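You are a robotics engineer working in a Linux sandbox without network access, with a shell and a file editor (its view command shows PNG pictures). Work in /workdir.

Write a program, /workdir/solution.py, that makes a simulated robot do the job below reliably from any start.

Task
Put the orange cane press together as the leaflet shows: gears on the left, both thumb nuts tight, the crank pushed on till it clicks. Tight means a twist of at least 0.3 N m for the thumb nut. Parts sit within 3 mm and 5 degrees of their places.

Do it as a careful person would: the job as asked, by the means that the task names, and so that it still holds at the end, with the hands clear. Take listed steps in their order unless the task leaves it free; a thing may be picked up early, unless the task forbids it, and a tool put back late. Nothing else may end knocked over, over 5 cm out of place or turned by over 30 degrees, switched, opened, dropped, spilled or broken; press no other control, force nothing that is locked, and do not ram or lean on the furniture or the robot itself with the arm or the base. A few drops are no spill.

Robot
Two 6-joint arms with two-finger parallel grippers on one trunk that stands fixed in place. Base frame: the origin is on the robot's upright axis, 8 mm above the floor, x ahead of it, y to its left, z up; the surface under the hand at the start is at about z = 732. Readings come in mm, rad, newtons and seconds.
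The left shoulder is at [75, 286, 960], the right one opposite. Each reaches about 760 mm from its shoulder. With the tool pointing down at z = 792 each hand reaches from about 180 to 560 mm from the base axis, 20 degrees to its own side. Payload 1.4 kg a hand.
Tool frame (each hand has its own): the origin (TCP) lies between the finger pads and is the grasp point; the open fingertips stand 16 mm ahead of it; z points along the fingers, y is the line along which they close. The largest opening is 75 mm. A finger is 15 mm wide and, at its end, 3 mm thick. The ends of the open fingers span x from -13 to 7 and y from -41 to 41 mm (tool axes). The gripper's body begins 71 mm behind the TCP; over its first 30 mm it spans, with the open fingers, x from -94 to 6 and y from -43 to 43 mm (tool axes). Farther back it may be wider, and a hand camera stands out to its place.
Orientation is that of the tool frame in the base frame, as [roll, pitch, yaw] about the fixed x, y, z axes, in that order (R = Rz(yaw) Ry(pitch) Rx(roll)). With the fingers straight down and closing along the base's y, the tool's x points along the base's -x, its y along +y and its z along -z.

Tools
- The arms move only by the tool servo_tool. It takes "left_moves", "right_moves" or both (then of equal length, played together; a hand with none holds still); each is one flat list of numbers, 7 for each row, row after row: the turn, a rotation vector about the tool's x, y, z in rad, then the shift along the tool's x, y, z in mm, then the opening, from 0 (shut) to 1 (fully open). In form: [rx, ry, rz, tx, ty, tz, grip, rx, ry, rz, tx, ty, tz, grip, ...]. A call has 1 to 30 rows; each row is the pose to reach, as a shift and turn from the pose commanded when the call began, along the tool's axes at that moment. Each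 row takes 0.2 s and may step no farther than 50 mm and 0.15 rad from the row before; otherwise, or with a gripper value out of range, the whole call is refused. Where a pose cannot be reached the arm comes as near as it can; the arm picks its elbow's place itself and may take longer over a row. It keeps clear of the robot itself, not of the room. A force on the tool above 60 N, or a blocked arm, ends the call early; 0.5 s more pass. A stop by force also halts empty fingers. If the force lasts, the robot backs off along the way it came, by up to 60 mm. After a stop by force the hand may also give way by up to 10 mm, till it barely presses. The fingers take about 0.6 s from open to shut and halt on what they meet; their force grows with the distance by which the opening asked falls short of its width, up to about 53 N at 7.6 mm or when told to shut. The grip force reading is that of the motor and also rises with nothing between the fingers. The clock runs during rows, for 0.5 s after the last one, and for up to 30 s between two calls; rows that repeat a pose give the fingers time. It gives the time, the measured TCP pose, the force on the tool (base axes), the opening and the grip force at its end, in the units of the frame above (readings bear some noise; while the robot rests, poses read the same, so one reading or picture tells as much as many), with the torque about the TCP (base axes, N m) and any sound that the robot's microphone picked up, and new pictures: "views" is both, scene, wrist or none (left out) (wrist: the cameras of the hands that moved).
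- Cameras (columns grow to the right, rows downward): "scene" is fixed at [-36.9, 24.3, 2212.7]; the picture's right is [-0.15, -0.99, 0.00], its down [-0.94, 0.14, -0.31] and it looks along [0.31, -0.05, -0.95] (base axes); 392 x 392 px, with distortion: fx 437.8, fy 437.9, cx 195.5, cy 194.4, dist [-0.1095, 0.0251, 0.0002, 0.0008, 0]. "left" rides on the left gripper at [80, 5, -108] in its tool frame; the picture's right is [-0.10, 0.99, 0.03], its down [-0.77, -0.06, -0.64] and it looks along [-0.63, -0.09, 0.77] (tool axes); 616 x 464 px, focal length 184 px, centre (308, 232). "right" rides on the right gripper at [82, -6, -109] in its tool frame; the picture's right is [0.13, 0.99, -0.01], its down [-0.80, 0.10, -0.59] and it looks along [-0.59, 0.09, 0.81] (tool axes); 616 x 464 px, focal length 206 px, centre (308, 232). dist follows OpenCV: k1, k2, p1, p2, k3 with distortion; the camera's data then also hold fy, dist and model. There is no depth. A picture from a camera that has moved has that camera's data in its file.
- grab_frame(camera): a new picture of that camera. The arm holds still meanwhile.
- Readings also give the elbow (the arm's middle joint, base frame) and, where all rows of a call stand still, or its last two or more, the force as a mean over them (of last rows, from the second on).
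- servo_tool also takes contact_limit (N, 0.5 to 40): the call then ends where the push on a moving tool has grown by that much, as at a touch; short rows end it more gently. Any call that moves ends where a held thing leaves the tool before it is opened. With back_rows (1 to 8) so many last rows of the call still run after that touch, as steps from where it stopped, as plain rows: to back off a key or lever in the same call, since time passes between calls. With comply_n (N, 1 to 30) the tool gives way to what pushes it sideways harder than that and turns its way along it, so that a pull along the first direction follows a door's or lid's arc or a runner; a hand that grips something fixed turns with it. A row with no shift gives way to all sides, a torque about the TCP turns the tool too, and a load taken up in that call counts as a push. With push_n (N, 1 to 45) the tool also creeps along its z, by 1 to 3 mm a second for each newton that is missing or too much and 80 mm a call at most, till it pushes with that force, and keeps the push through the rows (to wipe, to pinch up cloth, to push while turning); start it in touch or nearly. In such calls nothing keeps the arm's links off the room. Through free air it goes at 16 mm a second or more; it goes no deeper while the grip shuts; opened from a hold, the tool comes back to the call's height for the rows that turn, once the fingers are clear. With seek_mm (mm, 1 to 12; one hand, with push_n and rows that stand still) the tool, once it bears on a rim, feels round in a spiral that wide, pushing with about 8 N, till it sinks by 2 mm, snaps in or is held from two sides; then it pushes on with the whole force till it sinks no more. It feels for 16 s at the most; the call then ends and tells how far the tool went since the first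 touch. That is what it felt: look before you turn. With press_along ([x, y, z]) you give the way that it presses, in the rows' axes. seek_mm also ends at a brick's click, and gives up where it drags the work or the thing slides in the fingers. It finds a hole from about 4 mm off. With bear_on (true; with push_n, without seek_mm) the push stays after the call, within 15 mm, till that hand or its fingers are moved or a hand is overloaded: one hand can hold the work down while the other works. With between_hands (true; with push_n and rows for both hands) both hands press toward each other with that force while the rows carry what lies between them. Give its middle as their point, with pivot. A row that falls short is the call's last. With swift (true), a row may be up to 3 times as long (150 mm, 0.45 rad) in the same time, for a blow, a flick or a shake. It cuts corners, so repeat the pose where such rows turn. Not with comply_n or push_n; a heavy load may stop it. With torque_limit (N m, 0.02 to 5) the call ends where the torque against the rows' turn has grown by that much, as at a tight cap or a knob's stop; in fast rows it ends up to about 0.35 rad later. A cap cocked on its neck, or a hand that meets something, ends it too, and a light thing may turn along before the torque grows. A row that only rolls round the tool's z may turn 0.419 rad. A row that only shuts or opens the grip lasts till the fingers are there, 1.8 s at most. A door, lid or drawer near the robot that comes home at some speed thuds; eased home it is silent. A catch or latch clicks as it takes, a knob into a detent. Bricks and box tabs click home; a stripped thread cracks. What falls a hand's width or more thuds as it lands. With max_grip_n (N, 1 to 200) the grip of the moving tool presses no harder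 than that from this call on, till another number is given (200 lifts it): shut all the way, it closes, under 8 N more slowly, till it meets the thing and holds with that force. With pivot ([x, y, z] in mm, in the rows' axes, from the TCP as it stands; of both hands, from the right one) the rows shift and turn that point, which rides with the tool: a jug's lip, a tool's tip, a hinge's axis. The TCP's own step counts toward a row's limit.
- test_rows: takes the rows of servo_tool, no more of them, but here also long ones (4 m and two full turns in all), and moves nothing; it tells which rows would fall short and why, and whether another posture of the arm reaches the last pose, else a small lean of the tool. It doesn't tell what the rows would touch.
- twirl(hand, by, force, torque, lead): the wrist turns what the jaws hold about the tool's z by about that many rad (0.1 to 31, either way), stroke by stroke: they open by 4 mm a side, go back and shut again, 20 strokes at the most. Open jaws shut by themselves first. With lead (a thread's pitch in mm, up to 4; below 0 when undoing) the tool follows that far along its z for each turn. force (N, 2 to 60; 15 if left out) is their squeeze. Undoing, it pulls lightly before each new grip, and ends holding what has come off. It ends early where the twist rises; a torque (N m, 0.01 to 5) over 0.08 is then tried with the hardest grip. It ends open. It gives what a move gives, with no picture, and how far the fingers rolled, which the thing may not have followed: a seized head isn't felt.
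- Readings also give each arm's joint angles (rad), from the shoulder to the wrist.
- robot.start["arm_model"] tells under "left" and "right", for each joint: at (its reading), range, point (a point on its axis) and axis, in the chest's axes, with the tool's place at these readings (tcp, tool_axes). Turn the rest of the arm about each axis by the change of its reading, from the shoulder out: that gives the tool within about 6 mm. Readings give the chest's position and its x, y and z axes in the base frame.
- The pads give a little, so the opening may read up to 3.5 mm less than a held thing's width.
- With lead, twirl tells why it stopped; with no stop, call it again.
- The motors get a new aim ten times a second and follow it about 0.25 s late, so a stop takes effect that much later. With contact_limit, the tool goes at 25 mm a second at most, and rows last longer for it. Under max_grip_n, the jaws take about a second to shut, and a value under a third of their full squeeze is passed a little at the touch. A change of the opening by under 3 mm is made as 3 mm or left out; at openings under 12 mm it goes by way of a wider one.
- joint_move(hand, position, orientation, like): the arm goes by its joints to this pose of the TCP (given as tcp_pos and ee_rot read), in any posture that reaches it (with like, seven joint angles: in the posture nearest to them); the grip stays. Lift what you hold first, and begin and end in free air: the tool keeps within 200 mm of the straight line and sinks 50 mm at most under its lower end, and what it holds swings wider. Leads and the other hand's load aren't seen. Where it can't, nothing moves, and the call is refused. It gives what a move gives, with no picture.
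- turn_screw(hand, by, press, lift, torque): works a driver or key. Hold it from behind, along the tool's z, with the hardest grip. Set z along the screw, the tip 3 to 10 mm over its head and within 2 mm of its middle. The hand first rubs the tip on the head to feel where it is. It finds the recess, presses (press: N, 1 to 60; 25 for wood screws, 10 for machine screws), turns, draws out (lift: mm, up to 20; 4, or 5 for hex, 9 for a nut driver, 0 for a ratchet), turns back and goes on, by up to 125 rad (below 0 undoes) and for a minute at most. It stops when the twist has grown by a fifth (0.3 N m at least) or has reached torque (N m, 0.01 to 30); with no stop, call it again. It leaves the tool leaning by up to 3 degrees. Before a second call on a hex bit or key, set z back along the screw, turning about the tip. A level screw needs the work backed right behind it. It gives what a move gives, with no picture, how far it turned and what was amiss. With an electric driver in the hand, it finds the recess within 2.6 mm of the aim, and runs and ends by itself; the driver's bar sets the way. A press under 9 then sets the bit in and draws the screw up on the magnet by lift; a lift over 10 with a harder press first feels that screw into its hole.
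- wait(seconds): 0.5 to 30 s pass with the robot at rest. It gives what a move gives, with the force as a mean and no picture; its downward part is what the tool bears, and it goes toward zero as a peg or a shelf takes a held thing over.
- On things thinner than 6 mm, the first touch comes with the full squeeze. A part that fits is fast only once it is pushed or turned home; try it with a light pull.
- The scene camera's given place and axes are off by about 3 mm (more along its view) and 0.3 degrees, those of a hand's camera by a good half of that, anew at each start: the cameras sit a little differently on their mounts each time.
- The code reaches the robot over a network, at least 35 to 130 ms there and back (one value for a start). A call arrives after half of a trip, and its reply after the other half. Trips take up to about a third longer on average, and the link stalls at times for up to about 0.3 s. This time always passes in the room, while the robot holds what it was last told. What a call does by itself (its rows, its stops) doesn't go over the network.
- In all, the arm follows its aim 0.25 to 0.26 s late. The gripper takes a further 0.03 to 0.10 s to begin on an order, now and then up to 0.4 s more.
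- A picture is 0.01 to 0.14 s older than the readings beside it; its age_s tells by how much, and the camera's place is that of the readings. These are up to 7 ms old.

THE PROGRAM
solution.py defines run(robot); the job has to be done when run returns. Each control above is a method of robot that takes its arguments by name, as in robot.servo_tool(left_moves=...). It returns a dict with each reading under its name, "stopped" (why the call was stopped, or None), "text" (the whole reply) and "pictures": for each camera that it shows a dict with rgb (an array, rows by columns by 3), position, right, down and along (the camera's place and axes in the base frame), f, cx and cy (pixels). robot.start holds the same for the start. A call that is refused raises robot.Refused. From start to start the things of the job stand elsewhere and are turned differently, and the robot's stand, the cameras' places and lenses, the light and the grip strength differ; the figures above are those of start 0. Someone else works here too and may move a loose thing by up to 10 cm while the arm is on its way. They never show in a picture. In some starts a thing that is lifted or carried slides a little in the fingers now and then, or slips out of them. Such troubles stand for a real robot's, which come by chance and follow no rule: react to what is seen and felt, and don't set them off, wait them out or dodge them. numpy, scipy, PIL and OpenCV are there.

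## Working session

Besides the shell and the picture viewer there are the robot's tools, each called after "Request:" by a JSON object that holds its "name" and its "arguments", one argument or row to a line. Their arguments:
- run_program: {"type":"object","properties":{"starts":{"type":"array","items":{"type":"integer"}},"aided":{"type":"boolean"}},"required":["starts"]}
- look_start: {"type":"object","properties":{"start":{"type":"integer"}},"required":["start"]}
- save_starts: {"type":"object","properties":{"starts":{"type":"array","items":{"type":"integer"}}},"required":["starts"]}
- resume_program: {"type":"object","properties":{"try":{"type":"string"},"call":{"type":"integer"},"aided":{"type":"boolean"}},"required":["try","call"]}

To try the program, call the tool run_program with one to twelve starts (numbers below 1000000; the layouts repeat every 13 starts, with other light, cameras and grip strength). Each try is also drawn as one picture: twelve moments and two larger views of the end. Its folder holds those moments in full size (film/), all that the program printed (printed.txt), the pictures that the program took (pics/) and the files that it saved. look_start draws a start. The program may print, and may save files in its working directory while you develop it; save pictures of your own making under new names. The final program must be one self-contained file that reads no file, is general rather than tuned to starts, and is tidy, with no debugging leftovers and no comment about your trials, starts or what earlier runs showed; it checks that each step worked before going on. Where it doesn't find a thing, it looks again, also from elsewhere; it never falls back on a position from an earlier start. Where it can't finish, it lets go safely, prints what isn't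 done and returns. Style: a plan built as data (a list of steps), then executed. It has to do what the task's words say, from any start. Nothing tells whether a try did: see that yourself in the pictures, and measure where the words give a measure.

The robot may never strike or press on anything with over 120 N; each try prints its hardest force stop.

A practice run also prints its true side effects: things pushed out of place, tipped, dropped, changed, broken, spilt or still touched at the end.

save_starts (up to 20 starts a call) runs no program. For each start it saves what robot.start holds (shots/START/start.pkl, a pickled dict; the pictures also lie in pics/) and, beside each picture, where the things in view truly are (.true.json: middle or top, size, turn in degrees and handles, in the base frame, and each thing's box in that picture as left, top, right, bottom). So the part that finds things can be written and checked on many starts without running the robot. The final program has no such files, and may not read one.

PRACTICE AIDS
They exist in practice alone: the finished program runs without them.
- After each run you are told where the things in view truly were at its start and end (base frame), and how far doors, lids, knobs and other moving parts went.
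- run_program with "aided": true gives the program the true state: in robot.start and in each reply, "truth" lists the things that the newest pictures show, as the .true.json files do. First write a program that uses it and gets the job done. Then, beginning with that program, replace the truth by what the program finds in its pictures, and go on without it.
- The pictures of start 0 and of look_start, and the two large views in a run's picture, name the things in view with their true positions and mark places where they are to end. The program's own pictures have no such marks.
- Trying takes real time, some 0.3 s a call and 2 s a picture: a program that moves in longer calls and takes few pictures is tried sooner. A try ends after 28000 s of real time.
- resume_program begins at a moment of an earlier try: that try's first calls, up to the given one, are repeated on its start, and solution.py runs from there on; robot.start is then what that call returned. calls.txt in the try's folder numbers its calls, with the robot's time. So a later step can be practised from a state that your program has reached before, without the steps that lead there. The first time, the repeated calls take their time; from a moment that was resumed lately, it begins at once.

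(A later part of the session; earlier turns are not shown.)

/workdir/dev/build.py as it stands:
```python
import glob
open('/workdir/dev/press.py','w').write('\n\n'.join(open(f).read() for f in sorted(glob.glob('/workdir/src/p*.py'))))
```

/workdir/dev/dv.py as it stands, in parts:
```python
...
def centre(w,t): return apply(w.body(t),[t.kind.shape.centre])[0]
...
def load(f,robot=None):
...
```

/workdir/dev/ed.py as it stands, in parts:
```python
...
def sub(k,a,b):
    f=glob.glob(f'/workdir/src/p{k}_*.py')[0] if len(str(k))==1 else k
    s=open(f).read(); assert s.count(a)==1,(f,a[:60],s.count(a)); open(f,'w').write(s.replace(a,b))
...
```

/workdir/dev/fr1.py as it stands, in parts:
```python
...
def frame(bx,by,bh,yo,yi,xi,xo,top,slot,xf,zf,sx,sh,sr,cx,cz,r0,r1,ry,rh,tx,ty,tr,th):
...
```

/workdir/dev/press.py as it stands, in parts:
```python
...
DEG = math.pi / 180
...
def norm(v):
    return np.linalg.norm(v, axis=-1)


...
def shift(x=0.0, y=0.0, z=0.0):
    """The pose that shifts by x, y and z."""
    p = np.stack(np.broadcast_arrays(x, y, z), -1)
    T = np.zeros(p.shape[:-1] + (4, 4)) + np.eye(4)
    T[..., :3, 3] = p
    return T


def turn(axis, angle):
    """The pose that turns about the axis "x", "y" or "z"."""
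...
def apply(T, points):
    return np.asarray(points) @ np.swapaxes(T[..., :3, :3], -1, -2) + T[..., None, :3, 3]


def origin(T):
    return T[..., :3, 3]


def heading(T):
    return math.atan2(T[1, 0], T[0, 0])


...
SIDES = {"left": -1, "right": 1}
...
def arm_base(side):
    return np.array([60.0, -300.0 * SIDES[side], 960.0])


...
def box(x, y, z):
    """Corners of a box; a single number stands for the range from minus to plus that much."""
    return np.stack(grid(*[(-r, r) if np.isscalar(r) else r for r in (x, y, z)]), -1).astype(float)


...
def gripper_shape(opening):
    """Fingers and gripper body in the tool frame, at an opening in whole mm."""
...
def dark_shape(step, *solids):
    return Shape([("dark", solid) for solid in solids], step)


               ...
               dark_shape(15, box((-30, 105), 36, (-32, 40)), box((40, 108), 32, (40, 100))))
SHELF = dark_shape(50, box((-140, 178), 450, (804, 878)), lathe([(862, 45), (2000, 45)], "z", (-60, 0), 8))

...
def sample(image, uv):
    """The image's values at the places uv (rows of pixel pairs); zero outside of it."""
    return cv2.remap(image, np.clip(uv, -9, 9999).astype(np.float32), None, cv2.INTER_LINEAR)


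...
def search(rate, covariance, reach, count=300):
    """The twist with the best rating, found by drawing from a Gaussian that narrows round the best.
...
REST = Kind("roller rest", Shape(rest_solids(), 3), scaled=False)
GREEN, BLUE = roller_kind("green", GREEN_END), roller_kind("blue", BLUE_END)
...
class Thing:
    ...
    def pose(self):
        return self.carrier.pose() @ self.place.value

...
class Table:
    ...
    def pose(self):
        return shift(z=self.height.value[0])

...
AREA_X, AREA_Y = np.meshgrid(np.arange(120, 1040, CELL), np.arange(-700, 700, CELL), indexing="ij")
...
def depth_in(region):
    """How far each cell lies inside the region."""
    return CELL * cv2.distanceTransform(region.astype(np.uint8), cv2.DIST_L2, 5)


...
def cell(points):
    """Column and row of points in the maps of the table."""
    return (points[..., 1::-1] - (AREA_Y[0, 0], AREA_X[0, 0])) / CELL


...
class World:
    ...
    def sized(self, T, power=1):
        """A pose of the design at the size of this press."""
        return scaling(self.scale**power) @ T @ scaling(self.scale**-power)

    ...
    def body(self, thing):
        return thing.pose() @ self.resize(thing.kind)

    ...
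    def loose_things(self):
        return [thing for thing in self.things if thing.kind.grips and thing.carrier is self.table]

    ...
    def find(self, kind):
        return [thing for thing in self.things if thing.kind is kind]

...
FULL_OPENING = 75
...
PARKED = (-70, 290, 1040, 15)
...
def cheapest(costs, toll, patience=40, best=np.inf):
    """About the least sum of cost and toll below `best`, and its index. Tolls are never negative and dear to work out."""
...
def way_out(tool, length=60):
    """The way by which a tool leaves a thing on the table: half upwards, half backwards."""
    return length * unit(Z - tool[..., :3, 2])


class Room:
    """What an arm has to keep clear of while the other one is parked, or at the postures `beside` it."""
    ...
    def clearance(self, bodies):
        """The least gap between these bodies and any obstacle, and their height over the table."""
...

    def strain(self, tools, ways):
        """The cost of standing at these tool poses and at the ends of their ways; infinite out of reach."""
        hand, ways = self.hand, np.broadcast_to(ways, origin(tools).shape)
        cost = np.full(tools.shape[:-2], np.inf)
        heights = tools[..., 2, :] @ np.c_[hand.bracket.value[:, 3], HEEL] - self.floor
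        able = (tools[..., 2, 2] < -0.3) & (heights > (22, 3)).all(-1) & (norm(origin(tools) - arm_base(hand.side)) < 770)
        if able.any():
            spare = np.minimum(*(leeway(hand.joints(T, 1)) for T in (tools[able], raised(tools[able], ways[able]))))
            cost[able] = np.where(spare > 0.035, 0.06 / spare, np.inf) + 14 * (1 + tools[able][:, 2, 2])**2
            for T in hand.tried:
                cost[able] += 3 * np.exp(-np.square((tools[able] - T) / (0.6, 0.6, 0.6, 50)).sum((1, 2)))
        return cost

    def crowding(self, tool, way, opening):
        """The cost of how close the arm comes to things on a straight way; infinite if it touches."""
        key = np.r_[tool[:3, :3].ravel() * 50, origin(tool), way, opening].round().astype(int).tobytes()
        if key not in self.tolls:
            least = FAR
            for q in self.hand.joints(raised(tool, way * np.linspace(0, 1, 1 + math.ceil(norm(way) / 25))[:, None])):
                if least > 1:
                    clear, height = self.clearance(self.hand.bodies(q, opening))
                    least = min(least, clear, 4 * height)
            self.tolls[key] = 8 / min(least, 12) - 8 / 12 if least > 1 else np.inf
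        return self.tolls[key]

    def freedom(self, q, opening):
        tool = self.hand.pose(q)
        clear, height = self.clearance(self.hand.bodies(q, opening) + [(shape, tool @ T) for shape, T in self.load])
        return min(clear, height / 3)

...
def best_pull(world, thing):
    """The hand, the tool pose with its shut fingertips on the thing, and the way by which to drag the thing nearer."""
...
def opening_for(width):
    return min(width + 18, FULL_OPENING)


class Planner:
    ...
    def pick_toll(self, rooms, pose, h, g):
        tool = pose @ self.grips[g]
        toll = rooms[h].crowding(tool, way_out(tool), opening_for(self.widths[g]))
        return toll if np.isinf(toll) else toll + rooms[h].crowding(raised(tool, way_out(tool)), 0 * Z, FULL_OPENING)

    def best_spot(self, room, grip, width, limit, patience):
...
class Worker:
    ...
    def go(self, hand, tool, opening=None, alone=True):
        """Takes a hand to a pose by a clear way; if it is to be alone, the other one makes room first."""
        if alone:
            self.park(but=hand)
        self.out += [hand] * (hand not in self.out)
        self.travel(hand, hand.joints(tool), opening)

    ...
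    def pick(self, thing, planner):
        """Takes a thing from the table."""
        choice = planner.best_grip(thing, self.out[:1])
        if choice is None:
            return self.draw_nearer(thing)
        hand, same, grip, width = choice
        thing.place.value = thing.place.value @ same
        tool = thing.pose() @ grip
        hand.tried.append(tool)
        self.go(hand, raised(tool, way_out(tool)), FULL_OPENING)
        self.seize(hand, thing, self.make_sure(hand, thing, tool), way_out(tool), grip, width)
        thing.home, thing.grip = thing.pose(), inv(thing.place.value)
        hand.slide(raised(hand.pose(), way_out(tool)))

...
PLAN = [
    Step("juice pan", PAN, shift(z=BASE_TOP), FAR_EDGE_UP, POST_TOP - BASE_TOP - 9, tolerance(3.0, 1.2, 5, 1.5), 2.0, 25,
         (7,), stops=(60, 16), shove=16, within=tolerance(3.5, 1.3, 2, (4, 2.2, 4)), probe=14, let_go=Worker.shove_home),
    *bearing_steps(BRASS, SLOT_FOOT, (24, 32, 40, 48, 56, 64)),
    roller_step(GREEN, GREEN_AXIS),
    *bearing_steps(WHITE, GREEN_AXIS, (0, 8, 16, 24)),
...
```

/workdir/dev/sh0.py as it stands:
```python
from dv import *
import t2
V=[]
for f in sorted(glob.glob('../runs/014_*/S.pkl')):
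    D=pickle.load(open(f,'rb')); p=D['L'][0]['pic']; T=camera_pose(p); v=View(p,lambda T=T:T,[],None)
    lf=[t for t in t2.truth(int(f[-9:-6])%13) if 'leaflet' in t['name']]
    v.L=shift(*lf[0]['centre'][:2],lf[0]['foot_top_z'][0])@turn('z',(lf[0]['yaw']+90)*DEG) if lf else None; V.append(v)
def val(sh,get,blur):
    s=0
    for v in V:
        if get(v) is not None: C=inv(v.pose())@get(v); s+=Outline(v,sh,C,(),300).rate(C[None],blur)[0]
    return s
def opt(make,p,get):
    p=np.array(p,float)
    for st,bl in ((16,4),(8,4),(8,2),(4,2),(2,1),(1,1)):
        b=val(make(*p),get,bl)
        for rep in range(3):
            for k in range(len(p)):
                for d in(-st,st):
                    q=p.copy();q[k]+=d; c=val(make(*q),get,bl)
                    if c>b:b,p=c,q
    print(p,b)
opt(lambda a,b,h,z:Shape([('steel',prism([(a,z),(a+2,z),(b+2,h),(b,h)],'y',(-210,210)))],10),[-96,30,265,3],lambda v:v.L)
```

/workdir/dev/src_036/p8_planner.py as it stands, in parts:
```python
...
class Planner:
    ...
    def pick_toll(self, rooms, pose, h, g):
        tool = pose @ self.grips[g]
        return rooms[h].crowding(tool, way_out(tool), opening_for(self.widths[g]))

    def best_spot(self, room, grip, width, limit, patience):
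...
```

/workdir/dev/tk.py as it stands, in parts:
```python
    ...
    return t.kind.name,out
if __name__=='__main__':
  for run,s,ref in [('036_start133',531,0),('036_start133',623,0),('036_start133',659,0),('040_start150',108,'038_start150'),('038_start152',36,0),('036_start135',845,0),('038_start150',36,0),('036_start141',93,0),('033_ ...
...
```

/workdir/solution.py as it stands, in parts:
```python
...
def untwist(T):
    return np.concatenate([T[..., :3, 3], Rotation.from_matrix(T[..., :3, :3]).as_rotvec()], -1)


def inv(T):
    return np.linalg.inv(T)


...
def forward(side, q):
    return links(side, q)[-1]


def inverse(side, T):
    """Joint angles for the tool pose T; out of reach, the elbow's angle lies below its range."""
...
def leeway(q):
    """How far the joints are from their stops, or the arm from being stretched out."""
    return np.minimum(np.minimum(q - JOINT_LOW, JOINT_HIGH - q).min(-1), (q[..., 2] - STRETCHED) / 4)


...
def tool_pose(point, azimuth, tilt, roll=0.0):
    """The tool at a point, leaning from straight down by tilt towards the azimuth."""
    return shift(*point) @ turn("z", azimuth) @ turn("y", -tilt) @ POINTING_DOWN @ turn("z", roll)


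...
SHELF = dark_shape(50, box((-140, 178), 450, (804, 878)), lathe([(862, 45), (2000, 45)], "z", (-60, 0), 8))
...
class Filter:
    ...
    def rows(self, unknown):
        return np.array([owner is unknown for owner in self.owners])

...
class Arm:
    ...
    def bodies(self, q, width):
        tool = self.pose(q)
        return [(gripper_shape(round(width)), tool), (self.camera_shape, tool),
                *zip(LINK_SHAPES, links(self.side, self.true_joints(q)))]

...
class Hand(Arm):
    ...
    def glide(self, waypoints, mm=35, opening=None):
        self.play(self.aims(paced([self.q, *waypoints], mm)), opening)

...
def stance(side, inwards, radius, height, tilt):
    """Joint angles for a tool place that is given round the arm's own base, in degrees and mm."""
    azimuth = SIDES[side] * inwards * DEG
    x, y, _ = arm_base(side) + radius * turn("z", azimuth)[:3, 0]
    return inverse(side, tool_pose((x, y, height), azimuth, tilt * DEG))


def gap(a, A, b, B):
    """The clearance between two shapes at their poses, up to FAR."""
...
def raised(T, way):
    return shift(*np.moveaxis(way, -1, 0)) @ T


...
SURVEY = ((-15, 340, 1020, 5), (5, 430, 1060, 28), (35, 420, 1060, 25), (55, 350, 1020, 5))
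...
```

```bash
cd /workdir && tail -c 700 dev/sh0.py; printf "import sys; sys.path.insert(0,'/workdir/dev')\nfrom harness import run\n" > solution.py
cat > dev/cfg.py <<'E'
STEPS=[]
def post(w,P):
    h=w.hands[0]; out=[]
    h.glide([stance('left',*p) for p in SURVEY[:3]])
    rng=np.random.default_rng(1)
    while len(out)<150:
        T=tool_pose((rng.uniform(190,290),rng.uniform(-80,250),rng.uniform(745,800)),rng.uniform(-1.5,.5),rng.uniform(-.2,.5),rng.uniform(-2,2))
        q=inverse('left',T)
        if leeway(q)<.05: continue
        o=rng.choice([30,75]); B=h.bodies(q,o); g=[gap(*b,SHELF,np.eye(4)) for b in B]
        if not -30<min(g)<8: continue
        A=forward('left',h.aim); rows=untwist(inv(A)@np.array([raised(T,np.array([120,0,60.])),T]))
        try: r=P.r.test_rows(left_moves=np.c_[rows[:,3:],rows[:,:3],[o/75]*2].ravel().tolist())['text']
        except Exception as e: r='EXC '+str(e)
        out.append((q,o,g,r))
    pickle.dump(out,open('sh.pkl','wb'))
    for q,o,g,r in sorted(out,key=lambda x:min(x[2])): print(o,np.round(g),r[:200].replace('\n',' '))
E
```

```text
p_z'][0])@turn('z',(lf[0]['yaw']+90)*DEG) if lf else None; V.append(v)
def val(sh,get,blur):
    s=0
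    for v in V:
        if get(v) is not None: C=inv(v.pose())@get(v); s+=Outline(v,sh,C,(),300).rate(C[None],blur)[0]
    return s
def opt(make,p,get):
    p=np.array(p,float)
    for st,bl in ((16,4),(8,4),(8,2),(4,2),(2,1),(1,1)):
        b=val(make(*p),get,bl)
        for rep in range(3):
            for k in range(len(p)):
                for d in(-st,st):
                    q=p.copy();q[k]+=d; c=val(make(*q),get,bl)
                    if c>b:b,p=c,q
    print(p,b)
opt(lambda a,b,h,z:Shape([('steel',prism([(a,z),(a+2,z),(b+2,h),(b,h)],'y',(-210,210)))],10),[-96,30,265,3],lambda v:v.L)
```

Request:
{"name": "run_program", "arguments": {
  "starts": [147]
}}

```text
start 147: the program ran to its end; ended at 37 s after 157 calls; force stops 0; side effects: none; picture: runs/042_start147/film.png
truly, at the start (base frame, mm): juice pan middle [250.0, 247.0, 751.0], turned -103.0 degrees; brass bearing middle [562.0, 362.0, 750.0], turned -164.0 degrees; brass bearing middle [245.0, -30.0, 750.0], turned 150.0 degrees; white bearing middle [459.0, 44.0, 762.0], turned -64.0 degrees; white bearing middle [475.0, 311.0, 762.0], turned 11.0 degrees; black bearing middle [370.0, 389.0, 756.0], turned -112.0 degrees; black bearing middle [437.0, 242.0, 756.0], turned -43.0 degrees; green gear roller middle [361.0, -184.0, 771.0], turned -90.0 degrees; blue gear roller middle [432.0, -172.0, 771.0], turned -104.0 degrees; top plate middle [588.0, 159.0, 754.0], turned -86.0 degrees; thumb nut middle [233.0, 161.0, 748.0], turned -133.0 degrees; thumb nut middle [215.0, 37.0, 748.0], turned -88.0 degrees; press crank middle [226.0, -142.0, 751.0], turned -178.0 degrees; roller rest middle [396.0, -178.0, 749.0], turned -70.0 degrees; press leaflet middle [684.0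, -200.0, 873.0], turned -85.0 degrees
truly, at the end (base frame, mm): juice pan middle [250.0, 247.0, 751.0], turned -103.0 degrees; brass bearing middle [562.0, 362.0, 750.0], turned -164.0 degrees; brass bearing middle [245.0, -30.0, 750.0], turned 150.0 degrees; white bearing middle [459.0, 44.0, 762.0], turned -64.0 degrees; white bearing middle [475.0, 311.0, 762.0], turned 11.0 degrees; black bearing middle [370.0, 389.0, 756.0], turned -112.0 degrees; black bearing middle [437.0, 242.0, 756.0], turned -43.0 degrees; green gear roller middle [361.0, -184.0, 771.0], turned -90.0 degrees; blue gear roller middle [432.0, -172.0, 771.0], turned -104.0 degrees; top plate middle [588.0, 159.0, 754.0], turned -86.0 degrees; thumb nut middle [233.0, 161.0, 748.0], turned -133.0 degrees; thumb nut middle [215.0, 37.0, 748.0], turned -88.0 degrees; press crank middle [226.0, -142.0, 751.0], turned -178.0 degrees; roller rest middle [396.0, -178.0, 749.0], turned -70.0 degrees; press leaflet middle [684.0, -200.0, 873.0], turned -85.0 degrees
```

```bash
cd /workdir && awk 'NR%5==0' runs/042_start147/log.txt | cut -c1-230
```

```text
30 [-29.  25.  25.  25.  13.] left hand would fall short: row 2 (row 2: the arm would meet the robot's body; short by 38.0 mm and 0.0 rad; no clear posture reaches the last pose from here; it does with the tool turned by [-0.017, 
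30 [ -8. -28.  25.  25.   6.] left hand would fall short: row 2 (row 2: the arm would meet the robot's body; short by 13.0 mm and 0.0 rad; no clear posture reaches the last pose from here; it does with the tool turned by [-0.087, 
30 [-25. -26.  25.  25.   5.] left hand would fall short: row 2 (row 2: the arm would meet the robot's body; short by 38.0 mm and 0.0 rad; no clear posture reaches the last pose from here)
75 [  4. -25.  25.  25.  25.] every row is in reach
30 [ 19. -22.  25.  25.  25.] every row is in reach
30 [ -0. -22.  25.  25.  15.] left hand would fall short: row 2 (row 2: the arm would meet the robot's body; short by 6.0 mm and 0.0 rad; no clear posture reaches the last pose from here; it does with the tool turned by [-0.209, 0
75 [  5. -21.  25.  25.  25.] every row is in reach
75 [-20.  17.  23.  25.  25.] left hand would fall short: row 2 (row 2: the arm would meet the robot's body; short by 8.0 mm and 0.0 rad; no clear posture reaches the last pose from here; it does with the tool turned by [-0.052, 0
75 [-19.  25.  25.  25.  12.] left hand would fall short: row 2 (row 2: the arm would meet the robot's body; short by 7.0 mm and 0.0 rad; no clear posture reaches the last pose from here; it does with the tool turned by [0.017, 0.
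75 [-17.  10.  25.  25.  25.] left hand would fall short: row 2 (row 2: the arm would meet the robot's body; short by 6.0 mm and 0.0 rad; no clear posture reaches the last pose from here; it does with the tool turned by [-0.105, 0
75 [  2. -16.  25.  25.  25.] every row is in reach
75 [-15.  15.  25.  25.   9.] left hand would fall short: row 2 (row 2: the arm would meet the robot's body; short by 10.0 mm and 0.0 rad; no clear posture reaches the last pose from here; it does with the tool turned by [-0.07, 0
30 [-15.  22.  25.  25.   4.] left hand would fall short: row 2 (row 2: the arm would meet the robot's body; short by 19.0 mm and 0.0 rad; no clear posture reaches the last pose from here; it does with the tool turned by [0.087, 0
30 [ 17. -14.  25.  25.  25.] every row is in reach
30 [ 25. -13.  25.  25.  25.] every row is in reach
75 [-12.  -7.  25.  25.  25.] every row is in reach
75 [-11.  25.  25.  25.  -0.] every row is in reach
75 [-10.  25.  25.  25.  15.] every row is in reach
30 [12. -8. 25. 25.  8.] every row is in reach
30 [-7. 25. 23. 25. 13.] left hand would fall short: row 2 (row 2: the arm would meet the robot's body; short by 13.0 mm and 0.0 rad; no clear posture reaches the last pose from here; it does with the tool turned by [0.157, 0
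30 [25. -7. 25. 25. 25.] every row is in reach
75 [25. -5. 25. 25. 25.] every row is in reach
75 [ 4. -4. 25. 25. 25.] every row is in reach
30 [-1. 25. 25. 25. 25.] left hand would fall short: row 2 (row 2: the arm would meet the robot's body; short by 6.0 mm and 0.0 rad; no clear posture reaches the last pose from here; it does with the tool turned by [0.192, 0.
30 [16. 10. 25. 25.  1.] every row is in reach
30 [ 2.  6. 25. 25.  5.] every row is in reach
30 [25.  3. 25. 25. 25.] every row is in reach
75 [25.  4. 24. 25. 25.] every row is in reach
75 [18.  6. 25. 25. 25.] every row is in reach
75 [ 7. 25. 25. 25. 17.] every row is in reach
```

```bash
cd /workdir/dev && grep -n "camera_shape" ../src/*.py; cat > tsh2.py <<'E'
from dv import *
import re
w=load(sorted(glob.glob('/workdir/runs/042_start147/s*[0-9].pkl'))[0])[0]; h=w.hands[0]
out=pickle.load(open('/workdir/runs/042_start147/sh.pkl','rb'))
R=[]
real=dark_shape(10,box((-140,160),450,(804,860)))
for q,o,g,r in out:
    m=re.search(r'short by ([\d.]+)',r); s=float(m[1]) if m else 0
    B=h.bodies(q,75); g=[gap(*b,real,np.eye(4)) for b in B]
    R.append((s,o,*g))
R=np.array(R)
for r in R[np.argsort(R[:,2])]:
    if -8<r[2]<24 or r[0] and r[2]>0 or r[3]<4 and r[2]>0: print(*r.round().astype(int),end=' | ')
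E
python3 tsh2.py
```

```text
../src/p5_filter.py:151:        self.camera_shape = dark_shape(8, apply(lens, box(13, 13, (-24, 1))), np.vstack([stalk_end, box((-20, -15), 5, (-123, -112))]))
../src/p5_filter.py:186:        return [(gripper_shape(round(width)), tool), (self.camera_shape, tool),
15 30 -7 25 25 25 25 | 14 75 -7 25 25 25 25 | 13 30 -6 25 25 25 25 | 13 30 -6 -10 25 25 20 | 13 30 -5 25 25 25 16 | 13 30 -5 25 25 25 -1 | 12 75 -4 25 25 25 25 | 8 30 -3 25 25 25 25 | 8 30 -3 0 25 25 21 | 8 75 -3 -9 25 25 25 | 7 30 -2 25 25 25 25 | 6 30 -2 -4 25 25 25 | 6 75 -2 -9 25 25 25 | 8 75 -2 25 25 25 25 | 10 75 -2 25 25 25 23 | 6 30 -1 5 25 25 25 | 6 30 -1 -4 25 25 25 | 7 75 -1 25 25 25 25 | 7 30 0 5 25 25 25 | 18 30 0 25 25 25 2 | 6 75 1 25 25 25 23 | 6 75 1 25 25 25 25 | 6 30 1 25 25 25 25 | 4 75 2 20 25 25 25 | 4 75 3 25 25 25 25 | 0 30 3 25 25 25 20 | 0 75 3 2 25 25 25 | 0 30 3 20 25 25 19 | 0 75 3 25 25 25 24 | 0 30 3 3 25 25 25 | 0 30 4 11 25 25 25 | 0 75 5 16 25 25 25 | 0 75 5 6 25 25 25 | 0 30 6 25 25 25 25 | 0 75 6 11 25 25 25 | 0 75 6 25 25 25 12 | 0 75 7 25 25 25 25 | 0 75 7 25 25 25 25 | 0 30 7 25 25 25 25 | 4 30 7 -12 25 25 25 | 0 30 7 21 25 25 25 | 0 75 7 25 25 25 15 | 0 75 7 25 25 25 25 | 8 75 7 25 25 25 11 | 0 30 8 -4 25 25 25 | 0 75 8 25 25 25 25 | 13 75 9 25 25 25 25 | 0 30 10 16 25 25 25 | 0 30 11 3 25 25 25 | 0 75 12 18 25 25 25 | 0 30 12 25 25 25 19 | 0 30 12 5 25 25 25 | 0 30 12 4 25 25 25 | 0 30 14 10 25 25 25 | 0 75 14 8 25 25 25 | 0 75 15 24 25 25 25 | 0 75 15 1 25 25 25 | 0 75 16 25 25 25 25 | 0 75 17 -3 25 25 25 | 0 75 18 -7 25 25 25 | 0 75 18 13 25 25 25 | 0 75 18 2 25 25 25 | 0 75 18 25 25 25 25 | 0 75 19 3 25 25 25 | 0 75 19 25 25 25 25 | 0 75 19 11 25 25 25 | 0 75 20 14 25 25 25 | 0 30 20 4 25 25 25 | 0 75 21 17 25 25 25 | 0 30 21 10 25 25 25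 | 0 75 21 25 25 25 25 | 0 75 22 25 25 25 25 | 0 75 23 25 25 25 25 | 0 30 23 21 25 25 18 | 0 75 25 -1 25 25 25 | 0 30 25 -3 25 25 25 | 4 75 25 -5 25 25 25 | 11 75 25 21 25 25 25 | 20 30 25 -15 25 25 25 | 0 75 25 -3 25 25 25 | 7 75 25 -11 25 25 25 | 0 30 25 3 25 25 25 | 0 75 25 2 25 25 25 | 0 30 25 -4 25 25 25 | 13 30 25 -10 25 25 25 | 0 30 25 -2 25 25 25 | 8 30 25 -4 25 25 25 | 6 30 25 -11 25 25 25 | 0 30 25 4 25 25 25 | 0 75 25 -6 25 25 25 | 0 30 25 -8 25 25 25 | 16 30 25 -11 25 25 25 | 0 30 25 1 25 25 25 | 50 75 25 0 25 25 25 | 7 75 25 -3 25 25 25 | 0 75 25 -1 25 25 25 | 
```

```bash
cd /workdir/dev && echo > cfg.py && cat ed.py && cat > ly2.py <<'E'
from dv import *
for n in (0,1,2,3,4,5,6,7,8,9,10,12):
    w=load(f'w{n}.pkl'); o=[]
    L=w.loose_things()
    gs=sorted((round(float(gap(a.kind.bulk,w.body(a),b.kind.bulk,w.body(b)))),a.kind.name[:3],b.kind.name[:3]) for i,a in enumerate(w.things) for b in w.things[:i] if not({a.kind,b.kind}<={GREEN,BLUE,REST}))
    lo=sorted((round(apply(w.body(t),t.kind.bulk.corners)[:,0].min()),t.kind.name[:3]) for t in L)
    far=sorted((round(min(norm((centre(w,t)-arm_base(s))[:2]) for s in SIDES)),t.kind.name[:3]) for t in L)
    print(n,origin(w.frame.pose())[:2].round(),round(heading(w.frame.pose())/DEG),[g for g in gs if g[0]<25],lo[:2],far[-2:],round(max(abs(centre(w,t)[1]) for t in L)))
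E
python3 ly2.py
```

```text
import glob
def sub(k,a,b):
    f=glob.glob(f'/workdir/src/p{k}_*.py')[0] if len(str(k))==1 else k
    s=open(f).read(); assert s.count(a)==1,(f,a[:60],s.count(a)); open(f,'w').write(s.replace(a,b))
def cut(k,a,b,new):
    "replace from the start of a up to (not including) b"
    f=glob.glob(f'/workdir/src/p{k}_*.py')[0] if len(str(k))==1 else k
    s=open(f).read(); assert s.count(a)==1,(f,a[:60],s.count(a)); i=s.index(a); j=s.index(b,i+1) if b else len(s); open(f,'w').write(s[:i]+new+s[j:])
0 [ 453. -165.] -3 [(11, 'whi', 'fra'), (18, 'bla', 'fra'), (24, 'whi', 'bra')] [(243, 'jui'), (271, 'cra')] [(516, 'blu'), (635, 'top')] 449
1 [ 475. -141.] 3 [(7, 'bra', 'fra'), (14, 'bra', 'gre'), (17, 'rol', 'top'), (18, 'bra', 'top'), (19, 'whi', 'fra'), (20, 'cra', 'bla'), (22, 'bra', 'fra')] [(269, 'cra'), (293, 'top')] [(560, 'thu'), (680, 'jui')] 369
2 [ 494. -154.] -6 [(4, 'thu', 'fra'), (5, 'top', 'fra'), (13, 'gre', 'fra')] [(312, 'jui'), (321, 'bla')] [(550, 'blu'), (652, 'top')] 410
3 [ 473. -105.] 1 [(2, 'thu', 'fra'), (15, 'jui', 'gre'), (15, 'top', 'fra'), (19, 'blu', 'fra'), (22, 'whi', 'bla')] [(308, 'bra'), (314, 'cra')] [(579, 'bla'), (654, 'bra')] 365
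4 [351.  59.] -2 [(13, 'whi', 'fra'), (16, 'bra', 'fra')] [(176, 'cra'), (195, 'jui')] [(505, 'bra'), (545, 'top')] 390
5 [479. -37.] 1 [(2, 'blu', 'fra'), (14, 'top', 'fra'), (16, 'whi', 'bra'), (19, 'bla', 'jui'), (23, 'bra', 'jui')] [(261, 'bra'), (279, 'bla')] [(597, 'top'), (651, 'whi')] 368
6 [510. -35.] 43 [(9, 'jui', 'fra'), (10, 'whi', 'fra'), (12, 'bra', 'fra')] [(186, 'bra'), (216, 'thu')] [(619, 'gre'), (687, 'blu')] 331
7 [ 398. -166.] -4 [(6, 'bra', 'fra'), (11, 'whi', 'fra'), (22, 'blu', 'fra')] [(254, 'thu'), (255, 'whi')] [(464, 'bra'), (542, 'top')] 397
8 [419.  -4.] 0 [(11, 'bla', 'fra'), (12, 'whi', 'fra'), (23, 'whi', 'bla')] [(214, 'jui'), (226, 'thu')] [(496, 'blu'), (599, 'top')] 498
9 [506. -76.] 4 [(8, 'bra', 'fra'), (9, 'bra', 'fra'), (24, 'bla', 'bla')] [(319, 'bla'), (319, 'whi')] [(528, 'blu'), (661, 'top')] 408
10 [ 506. -142.] 6 [(20, 'bra', 'top'), (22, 'rol', 'top'), (24, 'rol', 'lea')] [(300, 'jui'), (317, 'bla')] [(580, 'thu'), (606, 'cra')] 425
12 [ 432. -106.] -4 [(5, 'whi', 'fra'), (9, 'gre', 'fra')] [(217, 'jui'), (281, 'bra')] [(534, 'blu'), (705, 'top')] 350
```

```bash
cd /workdir/dev && cat > e.py <<'E'
from ed import *
sub(2,'box((-140, 178), 450, (804, 878))','box((-140, 168), 450, (804, 868))')
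sub(8,'''    def strain(self, tools, ways):''','''    def arm_clearance(self, q, opening, load=()):
        """The same for the arm at a posture. The robot keeps off its shelf as if the fingers were fully open."""
        tool = self.hand.pose(q)
        least, height = self.clearance(self.hand.bodies(q, opening) + [(shape, tool @ T) for shape, T in load])
        return min(least, gap(gripper_shape(FULL_OPENING), forward(self.hand.side, q), SHELF, np.eye(4))), height

    def strain(self, tools, ways):''')
sub(8,'''self.clearance(self.hand.bodies(q, opening))
                    least''','''self.arm_clearance(q, opening)
                    least''')
sub(8,'''        tool = self.hand.pose(q)
        clear, height = self.clearance(self.hand.bodies(q, opening) + [(shape, tool @ T) for shape, T in self.load])
''','''        clear, height = self.arm_clearance(q, opening, self.load)
''')
sub(8,'''        toll = rooms[h].crowding(tool, way_out(tool), opening_for(self.widths[g]))
        return toll if np.isinf(toll) else toll + rooms[h].crowding(raised(tool, way_out(tool)), 0 * Z, FULL_OPENING)
''','''        return rooms[h].crowding(tool, way_out(tool), opening_for(self.widths[g]))
''')
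sub(9,'''        self.go(hand, raised(tool, way_out(tool)), FULL_OPENING)
''','''        above = raised(tool, way_out(tool))
        self.go(hand, above, FULL_OPENING if Room(self.world, hand).crowding(above, 0 * Z, FULL_OPENING) < 0.5 else opening_for(width))
''')
E
python3 e.py && python3 build.py && cat > rnd.py <<'E'
from dv import *
import copy
rng=np.random.default_rng(int(sys.argv[1])); N=int(sys.argv[2]); bad=[]; cnt={}
def staged(n,i):
    w=load(f'w{n}.pkl')
    for a in w.arms: a.q=stance(a.side,*PARKED)
    for st in PLAN[:i]:
        t=[t for t in w.find(st.kind) if not t.fitted][0]; t.carrier=w.frame; t.place.value=w.sized(st.seat); t.fitted=True
    return w,[t for t in w.find(PLAN[i].kind) if not t.fitted][0]
if __name__=='__main__':
  t0=time.time()
  for k in range(N):
    n=rng.choice([0,1,2,3,4,5,7,8,9,10,12]); i=rng.choice([0,2,2,5,5,8,8,9,11,11,12]); w,t=staged(n,i)
    while True:
        t.place.value=shift(rng.uniform(205,760),rng.uniform(-450,450))@turn('z',rng.uniform(0,7))@w.sized(t.kind.rests[rng.integers(len(t.kind.rests))])
        c=centre(w,t); g=[gap(t.kind.bulk,w.body(t),o.kind.bulk,w.body(o))-(2 if o is w.frame else 14) for o in w.things if o is not t]
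        if min(norm((c-arm_base(s))[:2]) for s in SIDES)<690 and min(g)>0 and apply(w.body(t),t.kind.bulk.corners)[:,0].min()>175 and sample(depth_in(w.table_top|(AREA_X<300)),cell(c)[None,None])[0,0]>25 and np.abs(apply(inv(w.frame.pose()),[c])[0,:2]/(72,100)).max()>1: break
    G,Wd,_=map(np.array,zip(*t.kind.grips)); tools=(t.pose()@t.kind.turns)[:,None]@w.sized(G); rooms=[Room(w,h) for h in w.arms]
    cost,ch=cheapest(np.array([r.strain(tools,way_out(tools)) for r in rooms]),lambda h,a,g:rooms[h].crowding(tools[a,g],way_out(tools[a,g]),opening_for(Wd[g]*w.scale)),1200)
    cnt[t.kind.name]=cnt.get(t.kind.name,0)+1
    if ch is None:
        f=apply(inv(w.frame.pose()),[c])[0]
        print(n,t.kind.name,c[:2].round(),'fr',f[:2].round(),'reach',round(min(norm((c-arm_base(s))[:2]) for s in SIDES)),'gap',round(min(g)),flush=True); bad.append((n,i,t.place.value))
  print(cnt,time.time()-t0); pickle.dump(bad,open(f'bad{sys.argv[1]}.pkl','wb'))
E
(python3 rnd.py 1 200 > a.txt & python3 rnd.py 2 200 > b.txt; wait); cat a.txt b.txt
```

```text
7 crank [733. 185.] fr [310. 374.] reach 683 gap 11
4 top plate [740. 228.] fr [384. 179.] reach 683 gap 11
0 crank [ 228. -309.] fr [-217. -156.] reach 169 gap 11
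0 crank [707. 190.] fr [234. 368.] reach 656 gap 11
3 crank [662. 156.] fr [195. 256.] reach 619 gap 11
1 brass bearing [730. 157.] fr [272. 283.] reach 685 gap 11
0 brass bearing [ 632. -192.] fr [179. -17.] reach 582 gap 11
{'black bearing': 46, 'brass bearing': 45, 'crank': 19, 'white bearing': 27, 'thumb nut': 30, 'top plate': 19, 'juice pan': 14} 24.18510150909424
4 crank [596. 116.] fr [243.  63.] reach 566 gap 11
4 brass bearing [742. 400.] fr [382. 350.] reach 689 gap 11
2 brass bearing [ 733. -312.] fr [ 255. -132.] reach 673 gap 4
9 top plate [694. -55.] fr [189.  10.] reach 680 gap 11
2 black bearing [721. 147.] fr [194. 322.] reach 678 gap 11
5 black bearing [734. 356.] fr [264. 387.] reach 676 gap 11
8 crank [ 559. -106.] fr [ 140. -103.] reach 536 gap 0
7 black bearing [737. 418.] fr [297. 606.] reach 687 gap 11
{'brass bearing': 31, 'juice pan': 26, 'top plate': 21, 'black bearing': 34, 'thumb nut': 35, 'crank': 19, 'white bearing': 34} 30.555089235305786
```

```bash
cd /workdir/dev && cat > rnd2.py <<'E'
import sys; sys.argv+=['0','0']
from rnd import *
def feasible(w,t):
    G,Wd,_=map(np.array,zip(*t.kind.grips)); tools=(t.pose()@t.kind.turns)[:,None]@w.sized(G); rooms=[Room(w,h) for h in w.arms]
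    return cheapest(np.array([r.strain(tools,way_out(tools)) for r in rooms]),lambda h,a,g:rooms[h].crowding(tools[a,g],way_out(tools[a,g]),opening_for(Wd[g]*w.scale)),1200)[0]
for f in sorted(glob.glob('bad*.pkl')):
  for n,i,p in pickle.load(open(f,'rb')):
    w,t=staged(n,i); t.place.value=p; s=f'{n} {t.kind.name} {centre(w,t)[:2].round()}'; t0=time.time()
    for k in range(4):
        c=feasible(w,t)
        if np.isfinite(c): s+=f' OK {c:.1f}'; break
        try: h,T,way=best_pull(w,t)[:3]
        except Setback as e: s+=' FAIL'; break
        s+=f' pull {h.side[0]}{way[:2].round()} tilt {math.acos(-T[2,2])/DEG:.0f}'; t.place.value=raised(t.place.value,way)
    print(s,round(time.time()-t0),flush=True)
E
python3 rnd2.py; grep -l "rub\|draw" ../runs/03[5-9]*/log.txt | head; grep -c "" ../runs/038*/log.txt; cat sm.py
```

```text
7 crank [733. 185.] pull l[-79.  13.] tilt 36 pull l[-79.  13.] tilt 20 OK 0.5 0
4 top plate [740. 228.] pull l[-80.   8.] tilt 36 OK 3.6 0
0 crank [ 228. -309.] FAIL 0
0 crank [707. 190.] pull l[-79.  13.] tilt 36 pull l[-79.  13.] tilt 28 OK 0.5 0
3 crank [662. 156.] pull l[-78.  19.] tilt 28 pull l[-78.  19.] tilt 20 OK 0.4 0
1 brass bearing [730. 157.] pull l[-78.  17.] tilt 44 OK 1.2 0
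0 brass bearing [ 632. -192.] pull r[-61. -52.] tilt 20 OK 0.5 0
4 crank [596. 116.] pull l[-76.  26.] tilt 20 OK 0.7 0
4 brass bearing [742. 400.] pull l[-79. -12.] tilt 44 OK 1.1 0
2 brass bearing [ 733. -312.] pull r[-56.  58.] tilt 36 pull r[-61.  52.] tilt 28 OK 0.7 1
9 top plate [694. -55.] pull r[-12. -79.] tilt 36 pull r[-10. -39.] tilt 28 FAIL 2
2 black bearing [721. 147.] pull l[-78.  18.] tilt 36 OK 1.2 0
5 black bearing [734. 356.] pull l[-80.  -7.] tilt 36 OK 1.1 0
8 crank [ 559. -106.] pull r[-59.   9.] tilt 20 OK 0.5 0
7 black bearing [737. 418.] pull l[-79. -14.] tilt 44 OK 1.3 0
../runs/038_start144/log.txt:467
../runs/038_start145/log.txt:737
../runs/038_start147/log.txt:303
../runs/038_start149/log.txt:596
../runs/038_start150/log.txt:509
../runs/038_start151/log.txt:463
../runs/038_start152/log.txt:823
../runs/038_start153/log.txt:533
import sys,glob,re
for d in sorted(x for a in sys.argv[1:] for x in glob.glob(f'/workdir/runs/{a}*')):
    print('==',d.split('/')[-1],'L',int(d.split('start')[-1])%13); cur=None; line=''
    for l in open(d+'/log.txt'):
        l=re.sub(' +',' ',l.rstrip()).replace('[ ','[').replace(' ]',']'); m=re.match(r'\[(\d+)\] (.*) t=',l)
        if m:
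            if m[2]!=cur: print(line) if line else 0; cur=m[2]; line=f'{m[1]} {cur}:'
        elif 'best_grip' in l: line+=' '+l.split()[2][0].upper()+l.split()[-1]
        elif l.startswith(' depth'): line+=' d%.0f'%float(l.split()[1])
        elif '!!' in l: line+=' '+l.replace('!! ','').strip()[:70]
        elif 'check_seat off' in l: line+=' '+l.split('check_seat ')[1].replace('.0','')
        elif '] locate' in l: line+=' r'+l.split()[2]
        elif re.search(r'\] push \d\d',l): line+=' p'+l.split()[2]
        elif ' survey ' in l: line+=' SURVEY' if cur else l[:48]+' n=%d'%(l.count('[')-2)
        elif not l.startswith(' ') or 'Error' in l: line+=' <'+l.split(': ',1)[-1][:70]+'>'
    print(line)
```

```bash
cd /workdir/dev && grep -n "turns" ../src/p[4568]*.py | grep -v "^../src/p7"; grep -n "def tool_pose" -A8 ../src/p1*.py; grep -n "def grid" -A5 ../src/p1*.py;  grep -n "def sample" -A8 ../src/p3*.py; grep -n "class Thing" -A28 ../src/p5*.py
```

```text
../src/p4_things.py:24:    """`bulk` is the shape to keep clear of and `period` the range of turns on the table that look different.
../src/p4_things.py:27:    `turns` leave it as it was.
../src/p4_things.py:37:    turns: tuple = (np.eye(4),)
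../src/p4_things.py:81:    return Kind("thumb nut", nut_shape(), holds, falls=falls, tip=22 * DEG, turns=turn("z", ANY_TURN[:12]))
../src/p8_planner.py:318:        held, poses = self.prospects(thing), thing.pose() @ thing.kind.turns
../src/p8_planner.py:330:        return choice and (self.world.arms[choice[0]], thing.kind.turns[choice[1]], self.grips[choice[2]], self.widths[choice[2]])
171:def tool_pose(point, azimuth, tilt, roll=0.0):
172-    """The tool at a point, leaning from straight down by tilt towards the azimuth."""
173-    return shift(*point) @ turn("z", azimuth) @ turn("y", -tilt) @ POINTING_DOWN @ turn("z", roll)
105:def grid(*axes):
106-    """All combinations of the values, one array for each axis."""
107-    return [a.ravel() for a in np.meshgrid(*axes, indexing="ij")]
108-
109-
110-# ----------------------------------------------------------------------------------- kinematics
11:def sample(image, uv):
12-    """The image's values at the places uv (rows of pixel pairs); zero outside of it."""
13-    return cv2.remap(image, np.clip(uv, -9, 9999).astype(np.float32), None, cv2.INTER_LINEAR)
14-
15-
16-class View:
17-    """One picture with its lens. `pose` is a function, as the camera's place is learnt over time."""
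18-
19-    def __init__(self, picture, pose, unknowns, blockers):
90:class Thing:
91-    """A thing on its carrier: the table, the frame or a hand.
92-
93-    It was last taken from `home` by `grip`, and left in the frame from `last_hold`.
94-    """
95-
96-    def __init__(self, kind, carrier, place):
97-        self.kind, self.carrier, self.place = kind, carrier, place
98-        self.fitted, self.has_fallen, self.refits = False, False, 0
99-        self.home = self.grip = self.last_hold = None
100-
101-    def pose(self):
102-        return self.carrier.pose() @ self.place.value
103-
104-    def unknowns(self):
105-        return self.carrier.unknowns() + [self.place]
106-
107-
108-class Table:
109-    def __init__(self, belief):
110-        self.height = belief.add([738.0], spread(10))
111-
112-    def pose(self):
113-        return shift(z=self.height.value[0])
114-
115-    def unknowns(self):
116-        return [self.height]
117-
118-
```

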